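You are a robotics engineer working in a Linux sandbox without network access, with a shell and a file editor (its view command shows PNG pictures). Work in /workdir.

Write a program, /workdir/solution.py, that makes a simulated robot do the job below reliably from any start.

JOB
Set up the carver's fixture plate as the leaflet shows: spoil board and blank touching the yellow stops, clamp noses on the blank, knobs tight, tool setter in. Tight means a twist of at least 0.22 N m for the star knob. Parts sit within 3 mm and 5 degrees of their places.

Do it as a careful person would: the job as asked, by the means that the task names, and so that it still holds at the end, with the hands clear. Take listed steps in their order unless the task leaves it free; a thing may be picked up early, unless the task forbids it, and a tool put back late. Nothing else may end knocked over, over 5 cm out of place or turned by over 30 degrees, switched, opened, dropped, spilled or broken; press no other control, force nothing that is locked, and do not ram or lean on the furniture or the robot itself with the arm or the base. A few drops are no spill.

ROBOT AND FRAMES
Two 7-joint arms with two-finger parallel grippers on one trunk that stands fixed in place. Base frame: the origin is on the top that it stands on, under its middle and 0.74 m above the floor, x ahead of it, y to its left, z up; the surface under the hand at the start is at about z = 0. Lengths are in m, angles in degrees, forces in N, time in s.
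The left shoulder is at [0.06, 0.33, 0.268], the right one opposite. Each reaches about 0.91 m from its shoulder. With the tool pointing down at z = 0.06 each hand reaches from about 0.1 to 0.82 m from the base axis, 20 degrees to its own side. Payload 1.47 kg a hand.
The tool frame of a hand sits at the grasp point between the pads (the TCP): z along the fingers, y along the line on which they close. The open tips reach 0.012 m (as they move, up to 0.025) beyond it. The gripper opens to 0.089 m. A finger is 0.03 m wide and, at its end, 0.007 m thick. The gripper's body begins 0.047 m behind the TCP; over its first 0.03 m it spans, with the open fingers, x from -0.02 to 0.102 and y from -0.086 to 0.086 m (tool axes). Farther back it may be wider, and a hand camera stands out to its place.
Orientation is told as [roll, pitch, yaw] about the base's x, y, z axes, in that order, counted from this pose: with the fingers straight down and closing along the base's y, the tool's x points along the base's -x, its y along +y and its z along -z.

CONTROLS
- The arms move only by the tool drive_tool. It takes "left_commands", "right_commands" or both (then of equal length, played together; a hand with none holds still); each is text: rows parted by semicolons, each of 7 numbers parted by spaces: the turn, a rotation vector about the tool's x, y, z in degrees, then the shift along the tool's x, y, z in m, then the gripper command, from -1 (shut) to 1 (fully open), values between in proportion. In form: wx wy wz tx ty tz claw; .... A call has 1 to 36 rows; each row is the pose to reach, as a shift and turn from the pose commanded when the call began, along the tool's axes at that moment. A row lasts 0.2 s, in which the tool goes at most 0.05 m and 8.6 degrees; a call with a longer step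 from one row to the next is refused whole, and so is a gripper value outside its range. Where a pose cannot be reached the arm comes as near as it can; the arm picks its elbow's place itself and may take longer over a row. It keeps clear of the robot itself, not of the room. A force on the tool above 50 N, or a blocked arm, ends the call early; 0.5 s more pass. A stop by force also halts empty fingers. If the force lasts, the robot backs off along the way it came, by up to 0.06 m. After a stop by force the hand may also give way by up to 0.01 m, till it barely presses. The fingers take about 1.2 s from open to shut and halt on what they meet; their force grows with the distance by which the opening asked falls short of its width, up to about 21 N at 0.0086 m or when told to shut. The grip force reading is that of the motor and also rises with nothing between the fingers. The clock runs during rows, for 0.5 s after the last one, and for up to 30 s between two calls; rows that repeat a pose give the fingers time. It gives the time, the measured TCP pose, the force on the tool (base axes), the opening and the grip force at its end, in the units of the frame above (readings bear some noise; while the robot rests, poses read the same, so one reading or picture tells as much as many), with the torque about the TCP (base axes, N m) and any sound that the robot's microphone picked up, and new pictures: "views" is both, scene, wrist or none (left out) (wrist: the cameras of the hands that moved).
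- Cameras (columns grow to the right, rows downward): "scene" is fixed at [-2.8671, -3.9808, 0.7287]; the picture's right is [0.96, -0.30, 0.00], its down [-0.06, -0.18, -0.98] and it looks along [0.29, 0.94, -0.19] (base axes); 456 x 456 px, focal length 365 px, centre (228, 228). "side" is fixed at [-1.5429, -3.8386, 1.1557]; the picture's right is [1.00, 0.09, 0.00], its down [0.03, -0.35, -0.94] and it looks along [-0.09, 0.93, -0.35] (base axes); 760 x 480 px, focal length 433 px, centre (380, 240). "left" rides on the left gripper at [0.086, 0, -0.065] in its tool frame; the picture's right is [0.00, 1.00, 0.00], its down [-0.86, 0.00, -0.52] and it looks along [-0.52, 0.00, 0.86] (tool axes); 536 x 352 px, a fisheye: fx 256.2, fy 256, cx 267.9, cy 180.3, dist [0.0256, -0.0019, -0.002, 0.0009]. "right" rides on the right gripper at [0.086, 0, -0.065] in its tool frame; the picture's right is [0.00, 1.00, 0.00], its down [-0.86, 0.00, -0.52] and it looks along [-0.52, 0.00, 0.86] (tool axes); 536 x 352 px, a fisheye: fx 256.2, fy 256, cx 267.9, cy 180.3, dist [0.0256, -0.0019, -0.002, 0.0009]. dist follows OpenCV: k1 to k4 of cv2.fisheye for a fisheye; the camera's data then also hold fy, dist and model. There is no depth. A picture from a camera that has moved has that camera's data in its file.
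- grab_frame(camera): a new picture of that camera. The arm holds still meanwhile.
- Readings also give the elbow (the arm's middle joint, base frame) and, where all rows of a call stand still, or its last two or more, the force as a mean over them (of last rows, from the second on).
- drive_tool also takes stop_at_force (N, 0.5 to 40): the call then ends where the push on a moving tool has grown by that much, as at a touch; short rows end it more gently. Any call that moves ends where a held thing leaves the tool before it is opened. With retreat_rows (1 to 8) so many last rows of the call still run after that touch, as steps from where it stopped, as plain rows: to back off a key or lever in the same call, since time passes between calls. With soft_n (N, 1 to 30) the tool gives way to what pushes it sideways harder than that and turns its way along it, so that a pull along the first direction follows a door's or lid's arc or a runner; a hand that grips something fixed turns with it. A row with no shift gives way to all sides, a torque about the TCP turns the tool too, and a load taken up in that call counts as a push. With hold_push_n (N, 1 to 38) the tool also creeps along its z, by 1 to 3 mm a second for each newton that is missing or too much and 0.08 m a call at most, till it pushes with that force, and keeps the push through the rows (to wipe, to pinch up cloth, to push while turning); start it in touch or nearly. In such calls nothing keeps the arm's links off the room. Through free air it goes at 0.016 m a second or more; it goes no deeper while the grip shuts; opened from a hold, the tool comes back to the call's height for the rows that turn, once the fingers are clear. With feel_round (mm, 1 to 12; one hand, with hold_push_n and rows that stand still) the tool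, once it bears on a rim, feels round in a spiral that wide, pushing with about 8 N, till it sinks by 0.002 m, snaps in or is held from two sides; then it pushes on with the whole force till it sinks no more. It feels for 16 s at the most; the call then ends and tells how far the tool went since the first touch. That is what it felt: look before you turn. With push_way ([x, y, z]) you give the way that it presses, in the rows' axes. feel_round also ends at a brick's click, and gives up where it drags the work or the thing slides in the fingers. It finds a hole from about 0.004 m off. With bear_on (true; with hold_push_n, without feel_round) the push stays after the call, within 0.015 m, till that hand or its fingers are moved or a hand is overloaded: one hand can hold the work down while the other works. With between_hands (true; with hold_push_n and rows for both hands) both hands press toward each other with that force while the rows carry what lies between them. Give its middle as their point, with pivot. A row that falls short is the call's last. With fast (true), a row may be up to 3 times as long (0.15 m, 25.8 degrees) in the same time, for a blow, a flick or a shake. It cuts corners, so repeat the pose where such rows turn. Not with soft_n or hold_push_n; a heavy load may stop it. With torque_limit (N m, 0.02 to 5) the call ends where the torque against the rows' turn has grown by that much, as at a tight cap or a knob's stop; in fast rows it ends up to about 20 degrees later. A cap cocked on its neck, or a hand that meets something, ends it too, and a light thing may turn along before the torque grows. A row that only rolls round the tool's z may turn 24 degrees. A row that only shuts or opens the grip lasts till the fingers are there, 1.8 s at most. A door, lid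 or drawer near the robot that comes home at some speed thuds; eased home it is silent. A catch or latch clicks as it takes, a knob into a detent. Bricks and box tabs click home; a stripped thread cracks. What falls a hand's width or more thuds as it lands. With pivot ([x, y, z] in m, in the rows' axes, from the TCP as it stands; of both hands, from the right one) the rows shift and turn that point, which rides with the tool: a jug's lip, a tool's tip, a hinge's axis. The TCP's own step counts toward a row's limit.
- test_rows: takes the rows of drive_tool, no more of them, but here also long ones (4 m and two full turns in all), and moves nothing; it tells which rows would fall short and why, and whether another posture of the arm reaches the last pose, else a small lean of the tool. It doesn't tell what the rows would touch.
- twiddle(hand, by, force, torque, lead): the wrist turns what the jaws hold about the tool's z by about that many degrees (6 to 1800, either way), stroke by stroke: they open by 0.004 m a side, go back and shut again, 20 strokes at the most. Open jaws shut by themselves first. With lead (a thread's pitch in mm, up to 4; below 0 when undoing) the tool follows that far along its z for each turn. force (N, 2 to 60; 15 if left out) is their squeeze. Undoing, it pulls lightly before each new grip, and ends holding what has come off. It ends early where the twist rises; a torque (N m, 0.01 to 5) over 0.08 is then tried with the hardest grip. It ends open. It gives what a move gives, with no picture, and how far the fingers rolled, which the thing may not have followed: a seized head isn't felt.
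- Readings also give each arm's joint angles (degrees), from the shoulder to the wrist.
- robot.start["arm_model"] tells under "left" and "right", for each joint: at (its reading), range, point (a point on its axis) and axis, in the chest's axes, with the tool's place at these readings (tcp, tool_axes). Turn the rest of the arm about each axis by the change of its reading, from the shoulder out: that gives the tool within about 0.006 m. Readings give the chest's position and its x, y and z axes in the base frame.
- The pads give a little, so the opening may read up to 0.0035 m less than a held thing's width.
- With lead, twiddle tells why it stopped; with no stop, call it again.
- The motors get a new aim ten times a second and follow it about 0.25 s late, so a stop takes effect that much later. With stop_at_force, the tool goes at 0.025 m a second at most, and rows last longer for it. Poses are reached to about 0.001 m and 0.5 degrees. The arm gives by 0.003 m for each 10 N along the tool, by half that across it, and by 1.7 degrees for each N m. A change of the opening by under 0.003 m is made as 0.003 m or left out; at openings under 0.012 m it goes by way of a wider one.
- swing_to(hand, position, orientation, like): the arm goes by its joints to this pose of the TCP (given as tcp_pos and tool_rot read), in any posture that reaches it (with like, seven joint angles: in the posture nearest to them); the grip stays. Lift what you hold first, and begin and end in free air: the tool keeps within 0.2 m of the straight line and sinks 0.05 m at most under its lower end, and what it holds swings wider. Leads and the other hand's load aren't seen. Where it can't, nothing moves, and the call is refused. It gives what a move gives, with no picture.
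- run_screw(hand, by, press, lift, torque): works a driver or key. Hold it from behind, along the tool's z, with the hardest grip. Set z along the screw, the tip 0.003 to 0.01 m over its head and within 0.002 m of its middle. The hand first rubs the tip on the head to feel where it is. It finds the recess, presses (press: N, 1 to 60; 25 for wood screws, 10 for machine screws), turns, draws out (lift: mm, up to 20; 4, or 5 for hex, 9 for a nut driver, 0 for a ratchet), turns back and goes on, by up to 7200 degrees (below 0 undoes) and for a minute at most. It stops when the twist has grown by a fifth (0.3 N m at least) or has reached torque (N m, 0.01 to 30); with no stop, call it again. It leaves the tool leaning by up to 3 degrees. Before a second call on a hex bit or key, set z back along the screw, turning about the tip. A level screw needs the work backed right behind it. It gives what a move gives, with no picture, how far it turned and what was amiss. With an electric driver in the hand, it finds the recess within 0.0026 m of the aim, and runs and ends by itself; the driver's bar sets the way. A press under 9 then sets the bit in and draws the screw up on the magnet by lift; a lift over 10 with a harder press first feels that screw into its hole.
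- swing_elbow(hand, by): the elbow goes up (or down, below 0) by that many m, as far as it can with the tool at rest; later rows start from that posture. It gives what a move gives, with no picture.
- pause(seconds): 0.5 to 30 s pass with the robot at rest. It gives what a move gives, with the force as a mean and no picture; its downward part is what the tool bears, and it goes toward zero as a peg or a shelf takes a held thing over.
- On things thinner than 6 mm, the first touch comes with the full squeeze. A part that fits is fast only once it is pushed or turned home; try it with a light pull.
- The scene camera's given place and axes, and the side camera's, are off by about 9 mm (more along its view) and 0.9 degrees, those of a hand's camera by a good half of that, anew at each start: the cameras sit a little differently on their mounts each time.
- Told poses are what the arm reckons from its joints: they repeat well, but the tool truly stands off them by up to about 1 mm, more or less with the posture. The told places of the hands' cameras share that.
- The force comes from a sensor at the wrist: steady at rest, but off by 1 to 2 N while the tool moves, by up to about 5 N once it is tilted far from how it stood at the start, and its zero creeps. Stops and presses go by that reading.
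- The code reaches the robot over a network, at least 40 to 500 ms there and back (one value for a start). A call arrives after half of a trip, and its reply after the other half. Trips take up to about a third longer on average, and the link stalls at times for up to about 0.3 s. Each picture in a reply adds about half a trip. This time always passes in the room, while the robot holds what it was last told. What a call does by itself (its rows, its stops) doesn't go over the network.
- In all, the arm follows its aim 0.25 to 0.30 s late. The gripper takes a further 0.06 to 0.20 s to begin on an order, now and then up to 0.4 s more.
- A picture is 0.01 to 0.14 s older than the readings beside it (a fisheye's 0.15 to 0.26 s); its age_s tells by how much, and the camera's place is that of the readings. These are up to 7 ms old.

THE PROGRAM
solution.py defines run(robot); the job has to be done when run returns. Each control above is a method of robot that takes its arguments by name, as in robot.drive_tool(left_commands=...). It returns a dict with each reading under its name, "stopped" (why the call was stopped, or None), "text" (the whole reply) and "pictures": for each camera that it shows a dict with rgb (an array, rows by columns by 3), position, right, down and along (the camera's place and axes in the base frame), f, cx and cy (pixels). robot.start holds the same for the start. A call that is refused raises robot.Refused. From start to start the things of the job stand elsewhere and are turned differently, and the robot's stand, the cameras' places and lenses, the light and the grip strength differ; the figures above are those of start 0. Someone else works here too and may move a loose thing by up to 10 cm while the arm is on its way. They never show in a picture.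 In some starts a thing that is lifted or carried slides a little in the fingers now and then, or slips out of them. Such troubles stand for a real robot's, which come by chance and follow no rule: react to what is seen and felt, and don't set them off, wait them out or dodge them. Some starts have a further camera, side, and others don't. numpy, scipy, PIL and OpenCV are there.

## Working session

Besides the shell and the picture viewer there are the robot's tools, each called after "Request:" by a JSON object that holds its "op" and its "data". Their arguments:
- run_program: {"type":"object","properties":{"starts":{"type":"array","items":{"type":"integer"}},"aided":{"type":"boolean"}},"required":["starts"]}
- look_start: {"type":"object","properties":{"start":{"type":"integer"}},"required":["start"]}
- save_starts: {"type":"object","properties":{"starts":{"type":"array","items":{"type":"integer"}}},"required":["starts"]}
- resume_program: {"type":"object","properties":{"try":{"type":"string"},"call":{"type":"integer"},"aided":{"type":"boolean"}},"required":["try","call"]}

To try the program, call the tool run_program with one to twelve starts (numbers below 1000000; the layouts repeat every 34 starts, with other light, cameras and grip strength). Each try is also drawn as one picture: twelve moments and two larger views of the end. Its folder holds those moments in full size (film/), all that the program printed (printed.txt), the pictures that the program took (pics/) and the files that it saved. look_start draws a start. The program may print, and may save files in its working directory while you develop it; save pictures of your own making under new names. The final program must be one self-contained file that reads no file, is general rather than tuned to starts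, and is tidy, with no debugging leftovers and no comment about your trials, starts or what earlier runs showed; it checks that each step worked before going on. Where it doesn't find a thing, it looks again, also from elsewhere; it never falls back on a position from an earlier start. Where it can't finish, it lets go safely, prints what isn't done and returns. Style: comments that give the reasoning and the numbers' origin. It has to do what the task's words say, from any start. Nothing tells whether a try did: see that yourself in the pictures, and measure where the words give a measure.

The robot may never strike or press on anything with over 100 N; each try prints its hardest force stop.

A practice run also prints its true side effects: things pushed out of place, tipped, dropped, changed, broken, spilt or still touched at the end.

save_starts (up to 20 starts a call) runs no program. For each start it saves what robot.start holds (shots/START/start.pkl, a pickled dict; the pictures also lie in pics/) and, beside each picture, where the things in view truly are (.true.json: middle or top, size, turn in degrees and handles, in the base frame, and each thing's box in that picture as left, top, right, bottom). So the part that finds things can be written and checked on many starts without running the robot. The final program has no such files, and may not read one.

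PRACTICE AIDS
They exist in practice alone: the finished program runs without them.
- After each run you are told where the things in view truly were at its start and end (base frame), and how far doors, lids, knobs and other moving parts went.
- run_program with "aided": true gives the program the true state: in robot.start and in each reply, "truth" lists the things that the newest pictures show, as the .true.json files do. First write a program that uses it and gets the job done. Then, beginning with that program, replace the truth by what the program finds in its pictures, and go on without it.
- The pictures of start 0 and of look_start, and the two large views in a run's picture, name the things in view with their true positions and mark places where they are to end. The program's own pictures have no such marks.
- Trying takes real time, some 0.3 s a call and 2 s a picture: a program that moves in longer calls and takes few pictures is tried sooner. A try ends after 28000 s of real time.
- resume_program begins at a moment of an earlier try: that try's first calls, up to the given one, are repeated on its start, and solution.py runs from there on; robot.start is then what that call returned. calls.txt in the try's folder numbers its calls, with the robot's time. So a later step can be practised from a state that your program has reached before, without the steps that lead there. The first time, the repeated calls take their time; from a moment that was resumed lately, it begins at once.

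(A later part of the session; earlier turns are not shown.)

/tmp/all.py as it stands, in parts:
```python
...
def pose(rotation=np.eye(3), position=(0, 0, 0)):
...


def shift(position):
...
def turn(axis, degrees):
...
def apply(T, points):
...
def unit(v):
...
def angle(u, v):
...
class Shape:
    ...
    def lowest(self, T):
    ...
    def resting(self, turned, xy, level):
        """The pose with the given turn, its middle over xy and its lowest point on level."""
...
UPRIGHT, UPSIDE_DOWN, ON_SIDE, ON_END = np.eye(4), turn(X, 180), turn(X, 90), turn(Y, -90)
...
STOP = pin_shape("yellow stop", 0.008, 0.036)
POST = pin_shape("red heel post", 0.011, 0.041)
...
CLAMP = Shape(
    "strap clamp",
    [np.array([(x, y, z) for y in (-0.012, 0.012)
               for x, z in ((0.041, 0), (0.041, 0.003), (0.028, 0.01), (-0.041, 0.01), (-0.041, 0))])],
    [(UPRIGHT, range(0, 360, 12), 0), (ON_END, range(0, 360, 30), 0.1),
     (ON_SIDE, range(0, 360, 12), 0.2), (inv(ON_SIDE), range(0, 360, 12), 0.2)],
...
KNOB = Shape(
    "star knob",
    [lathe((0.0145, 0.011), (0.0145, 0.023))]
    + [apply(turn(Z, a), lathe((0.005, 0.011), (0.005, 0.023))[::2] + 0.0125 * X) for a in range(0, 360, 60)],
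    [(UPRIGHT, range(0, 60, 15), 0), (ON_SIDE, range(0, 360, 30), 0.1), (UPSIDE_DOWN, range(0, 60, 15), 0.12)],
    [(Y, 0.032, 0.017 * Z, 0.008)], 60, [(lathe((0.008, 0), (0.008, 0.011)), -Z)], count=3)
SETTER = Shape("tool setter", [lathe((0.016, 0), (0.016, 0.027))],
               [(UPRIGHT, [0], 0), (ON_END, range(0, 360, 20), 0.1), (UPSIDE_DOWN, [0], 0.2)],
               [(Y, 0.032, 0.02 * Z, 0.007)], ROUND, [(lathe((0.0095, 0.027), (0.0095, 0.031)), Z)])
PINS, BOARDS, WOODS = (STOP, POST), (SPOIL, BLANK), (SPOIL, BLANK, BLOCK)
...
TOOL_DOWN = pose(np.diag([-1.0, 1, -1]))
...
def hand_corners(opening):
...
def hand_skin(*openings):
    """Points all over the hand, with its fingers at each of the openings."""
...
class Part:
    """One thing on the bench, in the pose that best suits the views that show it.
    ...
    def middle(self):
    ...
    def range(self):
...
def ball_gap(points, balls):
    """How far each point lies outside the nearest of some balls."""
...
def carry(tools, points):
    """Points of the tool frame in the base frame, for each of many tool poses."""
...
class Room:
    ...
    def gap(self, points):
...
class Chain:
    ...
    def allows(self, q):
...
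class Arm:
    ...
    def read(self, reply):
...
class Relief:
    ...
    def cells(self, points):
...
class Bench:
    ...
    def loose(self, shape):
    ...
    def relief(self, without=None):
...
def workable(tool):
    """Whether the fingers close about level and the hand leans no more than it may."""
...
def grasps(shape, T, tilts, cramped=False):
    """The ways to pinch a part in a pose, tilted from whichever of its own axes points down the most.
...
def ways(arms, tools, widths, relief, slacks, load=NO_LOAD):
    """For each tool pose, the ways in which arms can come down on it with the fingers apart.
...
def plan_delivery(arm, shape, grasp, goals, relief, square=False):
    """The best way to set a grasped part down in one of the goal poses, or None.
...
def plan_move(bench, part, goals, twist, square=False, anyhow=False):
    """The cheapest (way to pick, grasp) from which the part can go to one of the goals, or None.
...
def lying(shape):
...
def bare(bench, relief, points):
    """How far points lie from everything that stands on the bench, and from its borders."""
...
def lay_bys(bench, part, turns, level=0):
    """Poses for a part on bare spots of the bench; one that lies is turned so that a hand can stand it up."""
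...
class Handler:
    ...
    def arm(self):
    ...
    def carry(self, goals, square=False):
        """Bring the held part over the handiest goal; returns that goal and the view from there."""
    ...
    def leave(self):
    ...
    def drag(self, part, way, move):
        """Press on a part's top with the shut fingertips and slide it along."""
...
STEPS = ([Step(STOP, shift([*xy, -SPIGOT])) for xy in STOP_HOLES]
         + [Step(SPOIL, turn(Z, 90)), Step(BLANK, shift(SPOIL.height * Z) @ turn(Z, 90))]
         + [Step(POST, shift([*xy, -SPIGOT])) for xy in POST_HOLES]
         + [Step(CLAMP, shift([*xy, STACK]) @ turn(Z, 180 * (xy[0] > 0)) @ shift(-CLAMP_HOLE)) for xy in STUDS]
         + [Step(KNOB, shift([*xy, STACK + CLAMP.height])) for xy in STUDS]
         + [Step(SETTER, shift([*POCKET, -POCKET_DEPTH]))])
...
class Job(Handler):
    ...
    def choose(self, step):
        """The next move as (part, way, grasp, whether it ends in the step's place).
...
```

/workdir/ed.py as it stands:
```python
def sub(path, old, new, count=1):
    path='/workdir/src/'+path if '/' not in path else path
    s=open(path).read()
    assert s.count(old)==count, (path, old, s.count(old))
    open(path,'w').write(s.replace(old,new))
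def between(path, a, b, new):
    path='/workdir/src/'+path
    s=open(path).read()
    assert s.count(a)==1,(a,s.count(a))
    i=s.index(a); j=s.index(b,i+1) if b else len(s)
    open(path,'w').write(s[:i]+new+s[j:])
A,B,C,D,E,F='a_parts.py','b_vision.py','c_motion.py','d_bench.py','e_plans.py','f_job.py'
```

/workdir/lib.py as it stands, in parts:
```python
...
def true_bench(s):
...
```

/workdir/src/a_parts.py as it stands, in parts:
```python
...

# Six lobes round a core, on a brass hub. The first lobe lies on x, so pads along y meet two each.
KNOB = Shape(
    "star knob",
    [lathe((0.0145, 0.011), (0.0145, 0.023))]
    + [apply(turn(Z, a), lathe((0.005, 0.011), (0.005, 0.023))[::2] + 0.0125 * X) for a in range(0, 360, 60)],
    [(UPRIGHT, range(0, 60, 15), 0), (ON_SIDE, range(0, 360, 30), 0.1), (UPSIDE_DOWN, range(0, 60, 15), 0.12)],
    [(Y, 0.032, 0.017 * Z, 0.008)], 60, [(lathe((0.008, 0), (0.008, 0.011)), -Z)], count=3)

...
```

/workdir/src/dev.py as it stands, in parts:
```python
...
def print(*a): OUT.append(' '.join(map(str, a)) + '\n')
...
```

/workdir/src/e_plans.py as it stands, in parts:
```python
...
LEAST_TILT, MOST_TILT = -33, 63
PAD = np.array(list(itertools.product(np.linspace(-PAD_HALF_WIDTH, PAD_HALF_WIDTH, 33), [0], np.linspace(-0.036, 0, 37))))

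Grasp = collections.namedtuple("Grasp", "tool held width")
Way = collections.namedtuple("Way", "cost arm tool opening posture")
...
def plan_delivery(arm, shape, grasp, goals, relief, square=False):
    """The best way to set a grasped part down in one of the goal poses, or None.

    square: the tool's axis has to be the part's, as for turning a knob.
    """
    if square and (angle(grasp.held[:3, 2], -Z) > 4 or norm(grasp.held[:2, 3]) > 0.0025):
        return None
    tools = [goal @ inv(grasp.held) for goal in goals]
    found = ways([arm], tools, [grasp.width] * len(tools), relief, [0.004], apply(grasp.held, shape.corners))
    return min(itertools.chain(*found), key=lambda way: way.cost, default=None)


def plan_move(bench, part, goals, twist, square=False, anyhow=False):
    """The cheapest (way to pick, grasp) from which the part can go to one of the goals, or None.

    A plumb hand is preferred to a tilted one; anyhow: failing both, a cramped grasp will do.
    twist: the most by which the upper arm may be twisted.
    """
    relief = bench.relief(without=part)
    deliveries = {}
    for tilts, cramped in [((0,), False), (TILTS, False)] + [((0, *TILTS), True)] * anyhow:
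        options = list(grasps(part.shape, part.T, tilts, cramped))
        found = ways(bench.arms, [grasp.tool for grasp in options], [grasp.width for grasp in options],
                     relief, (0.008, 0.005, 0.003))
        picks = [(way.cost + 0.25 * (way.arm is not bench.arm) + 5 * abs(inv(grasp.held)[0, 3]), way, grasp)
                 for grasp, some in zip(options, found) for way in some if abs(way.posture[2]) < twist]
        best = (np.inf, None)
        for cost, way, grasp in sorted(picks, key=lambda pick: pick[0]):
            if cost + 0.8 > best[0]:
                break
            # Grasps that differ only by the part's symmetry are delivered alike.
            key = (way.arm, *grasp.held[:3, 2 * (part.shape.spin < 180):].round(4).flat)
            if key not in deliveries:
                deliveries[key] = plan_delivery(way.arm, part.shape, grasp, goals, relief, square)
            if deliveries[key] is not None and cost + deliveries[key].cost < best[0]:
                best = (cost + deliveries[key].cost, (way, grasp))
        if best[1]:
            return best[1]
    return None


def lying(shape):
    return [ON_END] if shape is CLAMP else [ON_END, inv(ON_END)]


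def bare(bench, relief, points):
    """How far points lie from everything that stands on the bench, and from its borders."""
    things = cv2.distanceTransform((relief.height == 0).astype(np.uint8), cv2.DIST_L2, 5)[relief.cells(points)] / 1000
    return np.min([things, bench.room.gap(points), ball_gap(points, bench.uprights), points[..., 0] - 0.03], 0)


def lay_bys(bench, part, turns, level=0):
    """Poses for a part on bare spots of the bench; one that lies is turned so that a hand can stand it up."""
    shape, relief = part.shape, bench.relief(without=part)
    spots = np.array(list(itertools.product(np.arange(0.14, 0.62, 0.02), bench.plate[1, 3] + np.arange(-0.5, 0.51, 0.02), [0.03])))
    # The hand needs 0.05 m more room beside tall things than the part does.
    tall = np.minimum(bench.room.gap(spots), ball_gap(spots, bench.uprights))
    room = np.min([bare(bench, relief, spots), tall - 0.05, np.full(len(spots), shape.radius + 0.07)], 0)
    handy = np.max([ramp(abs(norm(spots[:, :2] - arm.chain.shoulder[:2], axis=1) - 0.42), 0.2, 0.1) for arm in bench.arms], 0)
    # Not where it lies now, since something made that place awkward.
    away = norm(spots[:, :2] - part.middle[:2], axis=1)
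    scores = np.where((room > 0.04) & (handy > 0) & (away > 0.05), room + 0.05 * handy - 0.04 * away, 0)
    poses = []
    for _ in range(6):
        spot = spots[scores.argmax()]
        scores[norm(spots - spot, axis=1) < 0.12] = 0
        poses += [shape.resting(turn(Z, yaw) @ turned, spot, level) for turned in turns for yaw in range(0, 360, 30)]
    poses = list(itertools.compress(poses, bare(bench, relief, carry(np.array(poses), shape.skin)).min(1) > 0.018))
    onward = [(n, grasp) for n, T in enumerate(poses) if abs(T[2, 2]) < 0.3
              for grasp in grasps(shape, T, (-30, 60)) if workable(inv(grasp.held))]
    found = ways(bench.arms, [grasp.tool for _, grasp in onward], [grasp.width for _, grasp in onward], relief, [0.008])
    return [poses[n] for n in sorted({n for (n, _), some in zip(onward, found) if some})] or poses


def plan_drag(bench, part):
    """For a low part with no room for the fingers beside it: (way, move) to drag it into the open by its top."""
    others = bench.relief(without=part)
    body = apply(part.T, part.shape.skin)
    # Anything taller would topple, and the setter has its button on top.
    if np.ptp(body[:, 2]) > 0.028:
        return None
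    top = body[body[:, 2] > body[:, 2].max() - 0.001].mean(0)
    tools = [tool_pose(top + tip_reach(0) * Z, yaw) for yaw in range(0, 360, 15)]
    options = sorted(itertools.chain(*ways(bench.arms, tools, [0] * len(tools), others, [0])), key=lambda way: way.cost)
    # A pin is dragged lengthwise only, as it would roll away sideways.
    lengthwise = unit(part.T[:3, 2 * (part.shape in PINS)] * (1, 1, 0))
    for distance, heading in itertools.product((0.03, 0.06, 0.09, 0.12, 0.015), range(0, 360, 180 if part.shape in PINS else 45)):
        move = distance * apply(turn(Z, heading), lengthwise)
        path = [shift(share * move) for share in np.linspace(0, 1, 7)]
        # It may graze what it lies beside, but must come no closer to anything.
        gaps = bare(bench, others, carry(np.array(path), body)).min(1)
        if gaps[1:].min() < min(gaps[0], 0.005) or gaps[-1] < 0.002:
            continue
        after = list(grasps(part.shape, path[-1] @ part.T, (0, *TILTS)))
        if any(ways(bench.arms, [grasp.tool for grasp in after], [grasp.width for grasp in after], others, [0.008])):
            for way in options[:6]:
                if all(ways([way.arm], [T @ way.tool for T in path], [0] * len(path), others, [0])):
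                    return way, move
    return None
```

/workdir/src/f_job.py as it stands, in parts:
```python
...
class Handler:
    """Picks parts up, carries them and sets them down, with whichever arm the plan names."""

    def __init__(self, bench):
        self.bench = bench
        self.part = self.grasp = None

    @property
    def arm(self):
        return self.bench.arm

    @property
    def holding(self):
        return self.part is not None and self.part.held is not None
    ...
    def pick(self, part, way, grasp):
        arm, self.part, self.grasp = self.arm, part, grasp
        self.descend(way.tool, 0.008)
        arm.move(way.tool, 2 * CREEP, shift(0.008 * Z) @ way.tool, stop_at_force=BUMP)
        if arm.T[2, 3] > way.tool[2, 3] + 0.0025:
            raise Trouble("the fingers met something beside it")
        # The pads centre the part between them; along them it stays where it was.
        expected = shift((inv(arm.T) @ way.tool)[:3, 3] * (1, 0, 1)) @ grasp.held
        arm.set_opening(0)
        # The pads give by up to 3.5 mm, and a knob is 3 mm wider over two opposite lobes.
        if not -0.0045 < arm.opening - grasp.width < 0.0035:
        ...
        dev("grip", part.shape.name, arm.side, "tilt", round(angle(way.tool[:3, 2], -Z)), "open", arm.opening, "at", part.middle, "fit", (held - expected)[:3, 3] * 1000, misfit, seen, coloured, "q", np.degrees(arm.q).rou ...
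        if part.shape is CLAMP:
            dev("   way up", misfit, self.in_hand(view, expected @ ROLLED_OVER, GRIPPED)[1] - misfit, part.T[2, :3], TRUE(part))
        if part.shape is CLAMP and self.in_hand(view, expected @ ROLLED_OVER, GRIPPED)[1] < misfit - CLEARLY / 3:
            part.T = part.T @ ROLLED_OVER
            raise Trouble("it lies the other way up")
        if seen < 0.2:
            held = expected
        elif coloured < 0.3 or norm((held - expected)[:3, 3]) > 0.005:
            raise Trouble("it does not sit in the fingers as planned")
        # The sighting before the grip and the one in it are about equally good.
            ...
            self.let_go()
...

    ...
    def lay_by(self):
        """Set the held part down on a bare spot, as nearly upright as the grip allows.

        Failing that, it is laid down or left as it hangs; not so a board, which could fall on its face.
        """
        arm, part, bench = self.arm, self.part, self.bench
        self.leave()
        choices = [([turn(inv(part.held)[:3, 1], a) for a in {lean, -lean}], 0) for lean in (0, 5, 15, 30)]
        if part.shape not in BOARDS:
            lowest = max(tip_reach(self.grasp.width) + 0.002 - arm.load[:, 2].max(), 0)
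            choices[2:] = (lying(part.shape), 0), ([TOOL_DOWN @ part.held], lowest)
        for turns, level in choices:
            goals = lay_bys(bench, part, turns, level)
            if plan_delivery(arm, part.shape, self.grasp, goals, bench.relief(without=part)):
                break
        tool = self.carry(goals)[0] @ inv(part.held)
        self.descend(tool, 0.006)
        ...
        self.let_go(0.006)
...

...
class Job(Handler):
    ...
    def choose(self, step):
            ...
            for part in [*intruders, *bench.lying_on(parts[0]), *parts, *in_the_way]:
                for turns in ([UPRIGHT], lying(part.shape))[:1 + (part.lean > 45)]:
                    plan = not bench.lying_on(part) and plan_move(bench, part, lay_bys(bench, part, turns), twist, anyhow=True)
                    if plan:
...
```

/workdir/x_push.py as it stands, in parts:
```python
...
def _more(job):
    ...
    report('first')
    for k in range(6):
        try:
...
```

```bash
cd /workdir && export OMP_NUM_THREADS=1 && cat > t63.py <<'E'
from lib import *
Part.certain=True
import lib;lib.dev=lambda *a:None
def setup(s,shape,k=0):
    b=true_bench(s);j=Job.__new__(Job);j.bench=b;j.part=None;b.inspect=lambda p:None;j.drag=lambda p,w,m:setattr(p,'T',shift(m)@p.T)
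    n=[i for i,st in enumerate(STEPS) if st.shape is shape][k]
    for sh,place in STEPS[:n]:
        if b.loose(sh):p=b.loose(sh)[0];p.place=place;p.T=b.plate@place
    return b,j,STEPS[n]
def solve(b,j,step,out):
    for k in range(8):
        try:p,way,g,direct=j.choose(step)
        except Trouble as e:
            p=j.part
            if 'dragged' in str(e):out.append(f'DRAG');continue
            out.append(f'!!{p.middle.round(3)}l{p.lean:.0f}');return False
        b.arm=way.arm;tilt=angle(way.tool[:3,2],-Z);j.part=p
        out.append(f"{p.shape.name.split()[-1][:3]}{way.arm.side[0].upper()}{'' if tilt<2 else round(tilt)}{'' if direct else '>'}{'' if way.cost<2 else f'({way.cost:.1f})'}")
        if direct:return True
        R=b.relief(p);w=plan_delivery(way.arm,p.shape,g,lay_bys(b,p,[UPRIGHT]),R) or plan_delivery(way.arm,p.shape,g,lay_bys(b,p,lying(p.shape)),R)
        p.T=w.tool@g.held
    return False
if __name__=='__main__':
    b,j,step=setup(3,KNOB,2)
    p=b.loose(KNOB)[0];p.T=KNOB.resting(UPSIDE_DOWN,(.376,-.318),0)
    R=b.relief(p);G=lay_bys(b,p,lying(KNOB));print(len(G))
    for g in grasps(KNOB,p.T,(-30,60)):
        w=ways(b.arms,[g.tool],[g.width],R,(.008,))[0]
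        print(g.tool[:3,3],g.held[:3,3],round(angle(g.tool[:3,2],-Z)),[(x.arm.side,round(x.cost,1),plan_delivery(x.arm,KNOB,g,G,R) is not None) for x in w],sum(workable(T@inv(g.held)) for T in G), min(apply(T@inv(g.held),hand_skin(.032,.04))[:,2].min() for T in G if workable(T@inv(g.held))))
E
python3 t63.py
```

```text
114
[ 0.3773 -0.318   0.0311] [0.0029 0.     0.0076] 30 [('right', np.float64(1.0), False)] 57 -0.007547652364530276
[ 0.3654 -0.318   0.0278] [0.0011 0.     0.0116] 60 [] 57 -0.001451040510115808
[ 0.3747 -0.318   0.0311] [ 0.0029 -0.      0.0076] 30 [('left', np.float64(1.2), False), ('right', np.float64(3.0), False)] 57 -0.007547652364530276
[ 0.3866 -0.318   0.0278] [ 0.0011 -0.      0.0116] 60 [] 57 -0.001451040510115808
[ 0.3766 -0.3191  0.0311] [0.0029 0.     0.0076] 30 [('right', np.float64(1.0), False)] 57 -0.007547652364530276
[ 0.3707 -0.3088  0.0278] [0.0011 0.     0.0116] 60 [] 57 -0.001451040510115808
[ 0.3754 -0.3169  0.0311] [ 0.0029 -0.      0.0076] 30 [('left', np.float64(1.9), False), ('right', np.float64(1.9), False)] 57 -0.007547652364530276
[ 0.3813 -0.3272  0.0278] [ 0.0011 -0.      0.0116] 60 [('right', np.float64(1.8), False)] 57 -0.001451040510115808
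[ 0.3754 -0.3191  0.0311] [0.0029 0.     0.0076] 30 [('right', np.float64(1.5), False)] 57 -0.007547652364530276
[ 0.3813 -0.3088  0.0278] [0.0011 0.     0.0116] 60 [('left', np.float64(1.8), False), ('right', np.float64(1.8), False)] 57 -0.001451040510115808
[ 0.3766 -0.3169  0.0311] [ 0.0029 -0.      0.0076] 30 [('left', np.float64(1.1), False), ('right', np.float64(1.1), False)] 57 -0.007547652364530276
[ 0.3707 -0.3272  0.0278] [ 0.0011 -0.      0.0116] 60 [('right', np.float64(3.0), False)] 57 -0.001451040510115808
```

```bash
cd /workdir && export OMP_NUM_THREADS=1 && grep -h " grip " runs/02[034]*/dev.txt | sed -E 's/.* grip ([a-z ]+) (left|right) .*fit \[[^]]*\] ([0-9.]+) ([0-9.]+) .*/\3 \4 \1/' | sort -rn | head -6; python3 - <<'E'
from ed import *
sub(A,'''    [(UPRIGHT, range(0, 60, 15), 0), (ON_SIDE, range(0, 360, 30), 0.1), (UPSIDE_DOWN, range(0, 60, 15), 0.12)],
''','''    [(UPRIGHT, range(0, 60, 15), 0), (turn(X, 45), range(0, 360, 20), 0.08), (ON_SIDE, range(0, 360, 20), 0.1),
     (UPSIDE_DOWN, range(0, 60, 15), 0.1)],
''')
sub(A,'''# Six lobes round a core, on a brass hub. The first lobe lies on x, so pads along y meet two each.
''','''# Six lobes round a core, on a brass hub. The first lobe lies on x, so pads along y meet two each.
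# Toppled, it leans at 45 degrees on the hub and two lobes.
''')
between(E,'''    tools = [goal @ inv(grasp.held) for goal in goals]''','''def plan_move(''','''    tools = np.array([goal @ inv(grasp.held) for goal in goals]).reshape(-1, 4, 4)
    # Where a tilted pad's corner reaches lower than the part, the part is let fall that little way.
    falls = np.maximum(0.0015 - carry(tools, hand_corners(grasp.width)[:16])[..., 2].min(1), 0)
    tools[:, 2, 3] += falls
    found = ways([arm], tools, [grasp.width] * len(tools), relief, [0.004], apply(grasp.held, shape.corners))
    options = [way._replace(cost=way.cost + 100 * fall) for some, fall in zip(found, falls) for way in some if fall < MOST_FALL]
    return min(options, key=lambda way: way.cost, default=None)


''')
sub(E,'''hand_corners(grasp.width)[:16])''','''hand_corners(grasp.width)[:64])''')
sub(E,'''Grasp = collections''','''MOST_FALL = 0.011

Grasp = collections''')
sub(E,'''np.linspace(-0.036, 0, 37))))

MOST''','''np.linspace(-0.036, 0, 37))))
# From this height a part stays as it is set; no grasp has the pads reach further below one.
MOST''')
between(E,'''def lying(shape):''','''def bare(''','''def attitudes(shape, T):
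    """The ways to set a part down that bring it nearer to upright, best first, and then the way it lies."""
    halfway = [ON_END] if shape is CLAMP else [ON_END, inv(ON_END)]
    return [[UPRIGHT]] + [halfway] * bool(T[2, 2] < 0.5) + [[pose(T[:3, :3])]] * bool(T[2, 2] < 0.9)


''')
sub(E,'''def lay_bys(bench, part, turns, level=0):
    """Poses for a part on bare spots of the bench; one that lies is turned so that a hand can stand it up."""''','''def lay_bys(bench, part, turns):
    """Poses for a part on bare spots of the bench; unless upright, it is so turned that a hand can tip it further."""''')
sub(E,'''turned, spot, level) for''','''turned, spot, 0) for''')
sub(E,'''    onward = [(n, grasp) for n, T in enumerate(poses) if abs(T[2, 2]) < 0.3
              for grasp in grasps(shape, T, (-30, 60)) if workable(inv(grasp.held))]
''','''    onward = [(n, grasp) for n, T in enumerate(poses) if T[2, 2] < 0.3
              for grasp in grasps(shape, T, (-30, 60)) if T[2, 2] < -0.3 or workable(inv(grasp.held))]
''')
sub(F,'''                for turns in ([UPRIGHT], lying(part.shape))[:1 + (part.lean > 45)]:
''','''                for turns in attitudes(part.shape, part.T):
''')
between(F,'''        """Set the held part down on a bare spot''','''        tool = self.carry(goals)[0]''','''        """Set the held part down on a bare spot, as nearly upright as the grip allows.

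        If it has turned in the fingers, it may have to come down askew or just as it hangs.
        """
        arm, part, bench = self.arm, self.part, self.bench
        self.leave()
        askew = [[turn(inv(part.held)[:3, 1], a) for a in (lean, -lean)] for lean in (5, 15, 30)]
        upright, *others = attitudes(part.shape, self.lay)
        for turns in (upright, askew[0], *others, *askew[1:], [TOOL_DOWN @ part.held]):
            goals = lay_bys(bench, part, turns)
            if plan_delivery(arm, part.shape, self.grasp, goals, bench.relief(without=part)):
                break
''')
sub(F,'''        self.part = self.grasp = None
''','''        self.part = self.grasp = self.lay = None
''')
sub(F,'''        arm, self.part, self.grasp = self.arm, part, grasp
''','''        arm, self.part, self.grasp, self.lay = self.arm, part, grasp, part.T
''')
sub(F,'''    """Picks parts up, carries them and sets them down, with whichever arm the plan names."""
''','''    """Picks parts up, carries them and sets them down, with whichever arm the plan names.

    part is the one being worked on, and lay the pose from which it was picked.
    """
''')
s=open('t63.py').read()
s=s.replace("w=plan_delivery(way.arm,p.shape,g,lay_bys(b,p,[UPRIGHT]),R) or plan_delivery(way.arm,p.shape,g,lay_bys(b,p,lying(p.shape)),R)\n        p.T=w.tool@g.held","w=next(w for t in attitudes(p.shape,p.T) if (w:=plan_delivery(way.arm,p.shape,g,lay_bys(b,p,t),R)))\n        p.T=w.tool@g.held;f=p.shape.lowest(p.T);p.T=shift(-f*Z)@p.T;out[-1]+=f'f{f*1000:.0f}'*int(f>.001)")
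s=s[:s.index("if __name__")]+'''if __name__=='__main__':
  rests={STOP:[ON_END,ON_END,UPSIDE_DOWN],POST:[ON_END,ON_END,UPSIDE_DOWN],CLAMP:[UPSIDE_DOWN,UPSIDE_DOWN,ON_SIDE],KNOB:[UPSIDE_DOWN,turn(X,45),ON_SIDE],SETTER:[ON_END,UPSIDE_DOWN]}
  for seed in range(int(sys.argv[1]),int(sys.argv[2])):
    rng=np.random.default_rng(seed);s=int(rng.integers(34));shape=list(rests)[seed%5]
    b,j,step=setup(s,shape,shape.count-1)
    if not b.loose(shape):continue
    p=b.loose(shape)[0];home=p.middle;R=b.relief(p)
    for q in b.loose(shape)[1:]:b.parts.remove(q)
    rest=rests[shape][rng.integers(len(rests[shape]))]
    for _ in range(200):
        xy=(home+(b.plate[:3,3]-home)*rng.uniform(0,1)**3)[:2]+rng.normal(0,.04,2)
        T=shape.resting(turn(Z,rng.uniform(0,360))@rest,xy,0);pts=apply(T,shape.skin)
        h=R.height[R.cells(pts)]/2000
        if np.ptp(h)<.001 and b.room.gap(pts).min()>0 and ball_gap(pts,b.uprights).min()>0 and pts[:,0].min()>-.03:break
    p.T=shift(h.max()*Z)@T;j.part=p
    out=[];t0=time.time();d=f'{seed} s{s} {shape.name} l{p.lean:.0f} {p.middle.round(3)}'
    ok=solve(b,j,step,out)
    print('ok ' if ok else 'BAD',d,' '.join(out),f'{time.time()-t0:.0f}s',flush=True)
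'''
open('t63.py','w').write(s)
s=open('t10.py').read()
s=s.replace("w=plan_delivery(way.arm,p.shape,g,lay_bys(b,p,[UPRIGHT]),R) or plan_delivery(way.arm,p.shape,g,lay_bys(b,p,lying(p.shape)),R)","w=next(w for t in attitudes(p.shape,p.T) if (w:=plan_delivery(way.arm,p.shape,g,lay_bys(b,p,t),R)))")
open('t10.py','w').write(s)
E
(timeout 500 python3 t63.py 0 50 > a1.txt 2>&1 &); timeout 500 python3 t63.py 50 100 > a2.txt 2>&1; sleep 20; cat a1.txt a2.txt | cut -c1-3 | sort | uniq -c; grep -h -v "^ok" a1.txt a2.txt | cut -c1-170; echo; grep -h "^ok" a1.txt a2.txt | grep -v "stop\|post" | cut -c1-150 | head -24
```

```text
0.5057 0.86981076 tool setter
0.4827 0.8692654 tool setter
0.4787 0.8825967 red heel post
0.445 0.85515404 yellow stop
0.4372 0.87539333 tool setter
0.437 0.88301986 tool setter
      7 BAD
     30 ok 
BAD 5 s22 yellow stop l180 [0.274 0.135 0.018] stoL> stoL> stoL> stoL> stoL> stoL> stoL> stoL> 173s
BAD 10 s26 yellow stop l180 [0.254 0.376 0.018] stoL15> stoL> stoL> stoL> stoL> stoL> stoL> stoL> 187s
BAD 13 s30 star knob l90 [ 0.409 -0.056  0.034] !![ 0.409 -0.056  0.034]l90 3s
BAD 50 s26 yellow stop l180 [0.339 0.157 0.036] stoL> stoL> stoL> stoL> stoL> stoL> stoL> stoL> 196s
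BAD 55 s32 yellow stop l180 [0.401 0.373 0.018] stoL>(2.0) stoL> stoL> stoL> stoL> stoL> stoL> stoL> 178s
BAD 61 s14 red heel post l90 [ 0.39  -0.014  0.029] !![ 0.39  -0.014  0.029]l90 4s
BAD 63 s15 star knob l45 [0.267 0.189 0.032] !![0.267 0.189 0.032]l45 1s

ok  2 s28 strap clamp l180 [ 0.454 -0.331  0.005] claL30> claL> claL30>f5 claL 13s
ok  3 s27 star knob l180 [ 0.304 -0.419  0.012] knoR60>f3 knoR30>f8 knoR 4s
ok  4 s24 tool setter l180 [ 0.408 -0.18   0.016] setL60>f6 setR60>(2.5)f2 setR 7s
ok  7 s32 strap clamp l180 [0.404 0.024 0.005] claL30>(2.8) claR30>f5 claR 7s
ok  8 s24 star knob l180 [ 0.248 -0.229  0.012] knoL60>f3 knoR30>f8 knoR 5s
ok  9 s14 tool setter l180 [ 0.339 -0.416  0.016] setL60>f6 setL30>f5 setR 6s
ok  12 s20 strap clamp l180 [ 0.515 -0.519  0.005] claR30> claR60 4s
ok  14 s5 tool setter l180 [ 0.415 -0.098  0.016] setL60>f6 setR60>(2.0)f2 setR 7s
ok  52 s32 strap clamp l180 [0.394 0.015 0.005] claL30> claR30>f5 claR 8s
ok  53 s25 star knob l180 [ 0.318 -0.278  0.012] knoL60>f3 knoL30>(3.0)f8 knoL 5s
ok  54 s10 tool setter l90 [ 0.247 -0.212  0.034] setL> setR30>f5 setR 4s
ok  57 s2 strap clamp l90 [ 0.299 -0.07   0.012] claL30> claR60 6s
ok  58 s17 star knob l180 [ 0.24  -0.223  0.03 ] knoR30>f9 knoR60>f5 knoR 4s
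ok  59 s26 tool setter l180 [0.414 0.014 0.033] setL60>f6 setL30>f5 setL 6s
ok  62 s15 strap clamp l180 [ 0.24  -0.014  0.005] claL30> claL60 5s
ok  64 s17 tool setter l180 [ 0.156 -0.494  0.016] setR60>(2.1)f6 setR30>(3.0)f5 setR 5s
ok  67 s26 strap clamp l180 [ 0.524 -0.335  0.005] claR30> claR> claR60 10s
ok  68 s16 star knob l45 [ 0.381 -0.276  0.014] knoL>f7 knoR 1s
ok  69 s1 tool setter l180 [ 0.597 -0.406  0.015] setR60>f6 setR> setR60>(2.3)f2 setR 8s
```

```bash
cd /workdir && export OMP_NUM_THREADS=1 && pkill -f t63.py; python3 - <<'E'
from ed import *
sub(E,'''# From this height a part stays as it is set; no grasp has the pads reach further below one.
MOST_FALL = 0.011
''','''# A part that is stood up stays so after a fall this short; one that is laid down may fall twice as far.
MOST_FALL = 0.011
''')
sub(E,'''    options = [way._replace(cost=way.cost + 100 * fall) for some, fall in zip(found, falls) for way in some if fall < MOST_FALL]
''','''    options = [way._replace(cost=way.cost + 100 * fall) for goal, some, fall in zip(goals, found, falls) for way in some
               if fall < MOST_FALL * (2 - abs(goal[2, 2]))]
''')
sub(E,'''def bare(bench, relief, points):
    """How far points lie from everything that stands on the bench, and from its borders."""
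    things = cv2.distanceTransform((relief.height == 0).astype(np.uint8), cv2.DIST_L2, 5)[relief.cells(points)] / 1000
''','''def bare(bench, relief, points, level=0):
    """How far points lie from everything that stands higher than a level, and from the bench's borders."""
    low = (relief.height <= 2000 * level).astype(np.uint8)
    things = cv2.distanceTransform(low, cv2.DIST_L2, 5)[relief.cells(points)] / 1000
''')
sub(E,'''    # Anything taller would topple, and the setter has its button on top.
    if np.ptp(body[:, 2]) > 0.028:
        return None
''','''    # A standing pin would topple, and the setter has its button on top.
    if part.shape in (*PINS, SETTER) and part.lean < 45:
        return None
''')
sub(E,'''    # A pin is dragged lengthwise only, as it would roll away sideways.
    lengthwise = unit(part.T[:3, 2 * (part.shape in PINS)] * (1, 1, 0))
    for distance, heading in itertools.product((0.03, 0.06, 0.09, 0.12, 0.015), range(0, 360, 180 if part.shape in PINS else 45)):
        move = distance * apply(turn(Z, heading), lengthwise)
''','''    # A round part on its side is dragged lengthwise if it can be, as it may roll away sideways.
    lengthwise = unit(max(part.T[:3, 2] * (1, 1, 0), part.T[:3, 0] * (0.9, 0.9, 0), key=norm))
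    for headings, distance in itertools.product(([0, 180], [45, 90, 135, 225, 270, 315]), (0.03, 0.06, 0.09, 0.12, 0.015)):
      for heading in headings:
        move = distance * apply(turn(Z, heading), lengthwise)
''')
sub(E,'''    for headings, distance in itertools.product(([0, 180], [45, 90, 135, 225, 270, 315]), (0.03, 0.06, 0.09, 0.12, 0.015)):
      for heading in headings:
''','''    drags = itertools.product((0.03, 0.06, 0.09, 0.12, 0.015), range(0, 360, 45))
    for distance, heading in sorted(drags, key=lambda drag: part.lean > 45 and drag[1] % 180 > 0):
''')
sub(E,'''        gaps = bare(bench, others, carry(np.array(path), body)).min(1)
''','''        gaps = bare(bench, others, carry(np.array(path), body), body[:, 2].min() + 0.002).min(1)
''')
sub(E,'''"""For a low part with no room''','''"""For a part with no room''')
sub(F,'''        elif coloured < 0.3 or norm(''','''        elif coloured < 0.3 or (misfit > 0.7 and seen > 0.6) or norm(''')
s=open('t63.py').read()
s=s.replace("STOP:[ON_END,ON_END,UPSIDE_DOWN],POST:[ON_END,ON_END,UPSIDE_DOWN]","STOP:[ON_END,ON_END,UPSIDE_DOWN],POST:[ON_END,ON_END,UPSIDE_DOWN]")
s=s.replace("for seed in range(int(sys.argv[1]),int(sys.argv[2])):","for seed in (range(int(sys.argv[1]),int(sys.argv[2])) if len(sys.argv)==3 else map(int,sys.argv[1:])):").replace("for k in range(8):","for k in range(6):")
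open('t63.py','w').write(s)
E
(timeout 400 python3 t63.py 5 10 13 50 > a1.txt 2>&1 &); timeout 400 python3 t63.py 55 61 63 > a2.txt 2>&1; sleep 20; cat a1.txt a2.txt | cut -c1-170
```

```text
ok  5 s22 yellow stop l180 [0.274 0.135 0.018] stoR30>f18 stoR60> stoR 7s
ok  10 s26 yellow stop l180 [0.254 0.376 0.018] stoR60>f13 stoL30> stoL 6s
ok  13 s30 star knob l90 [ 0.409 -0.056  0.034] DRAG knoL60>(2.0)f5 knoL 5s
ok  50 s26 yellow stop l180 [0.339 0.157 0.036] stoL30>f18 stoL30> stoL 5s
ok  55 s32 yellow stop l180 [0.401 0.373 0.018] stoL>(2.0) stoL60>f13 stoL30> stoL 31s
ok  61 s14 red heel post l90 [ 0.39  -0.014  0.029] DRAG posL30> posR 6s
ok  63 s15 star knob l45 [0.267 0.189 0.032] DRAG knoL15>f5 knoL 3s
```

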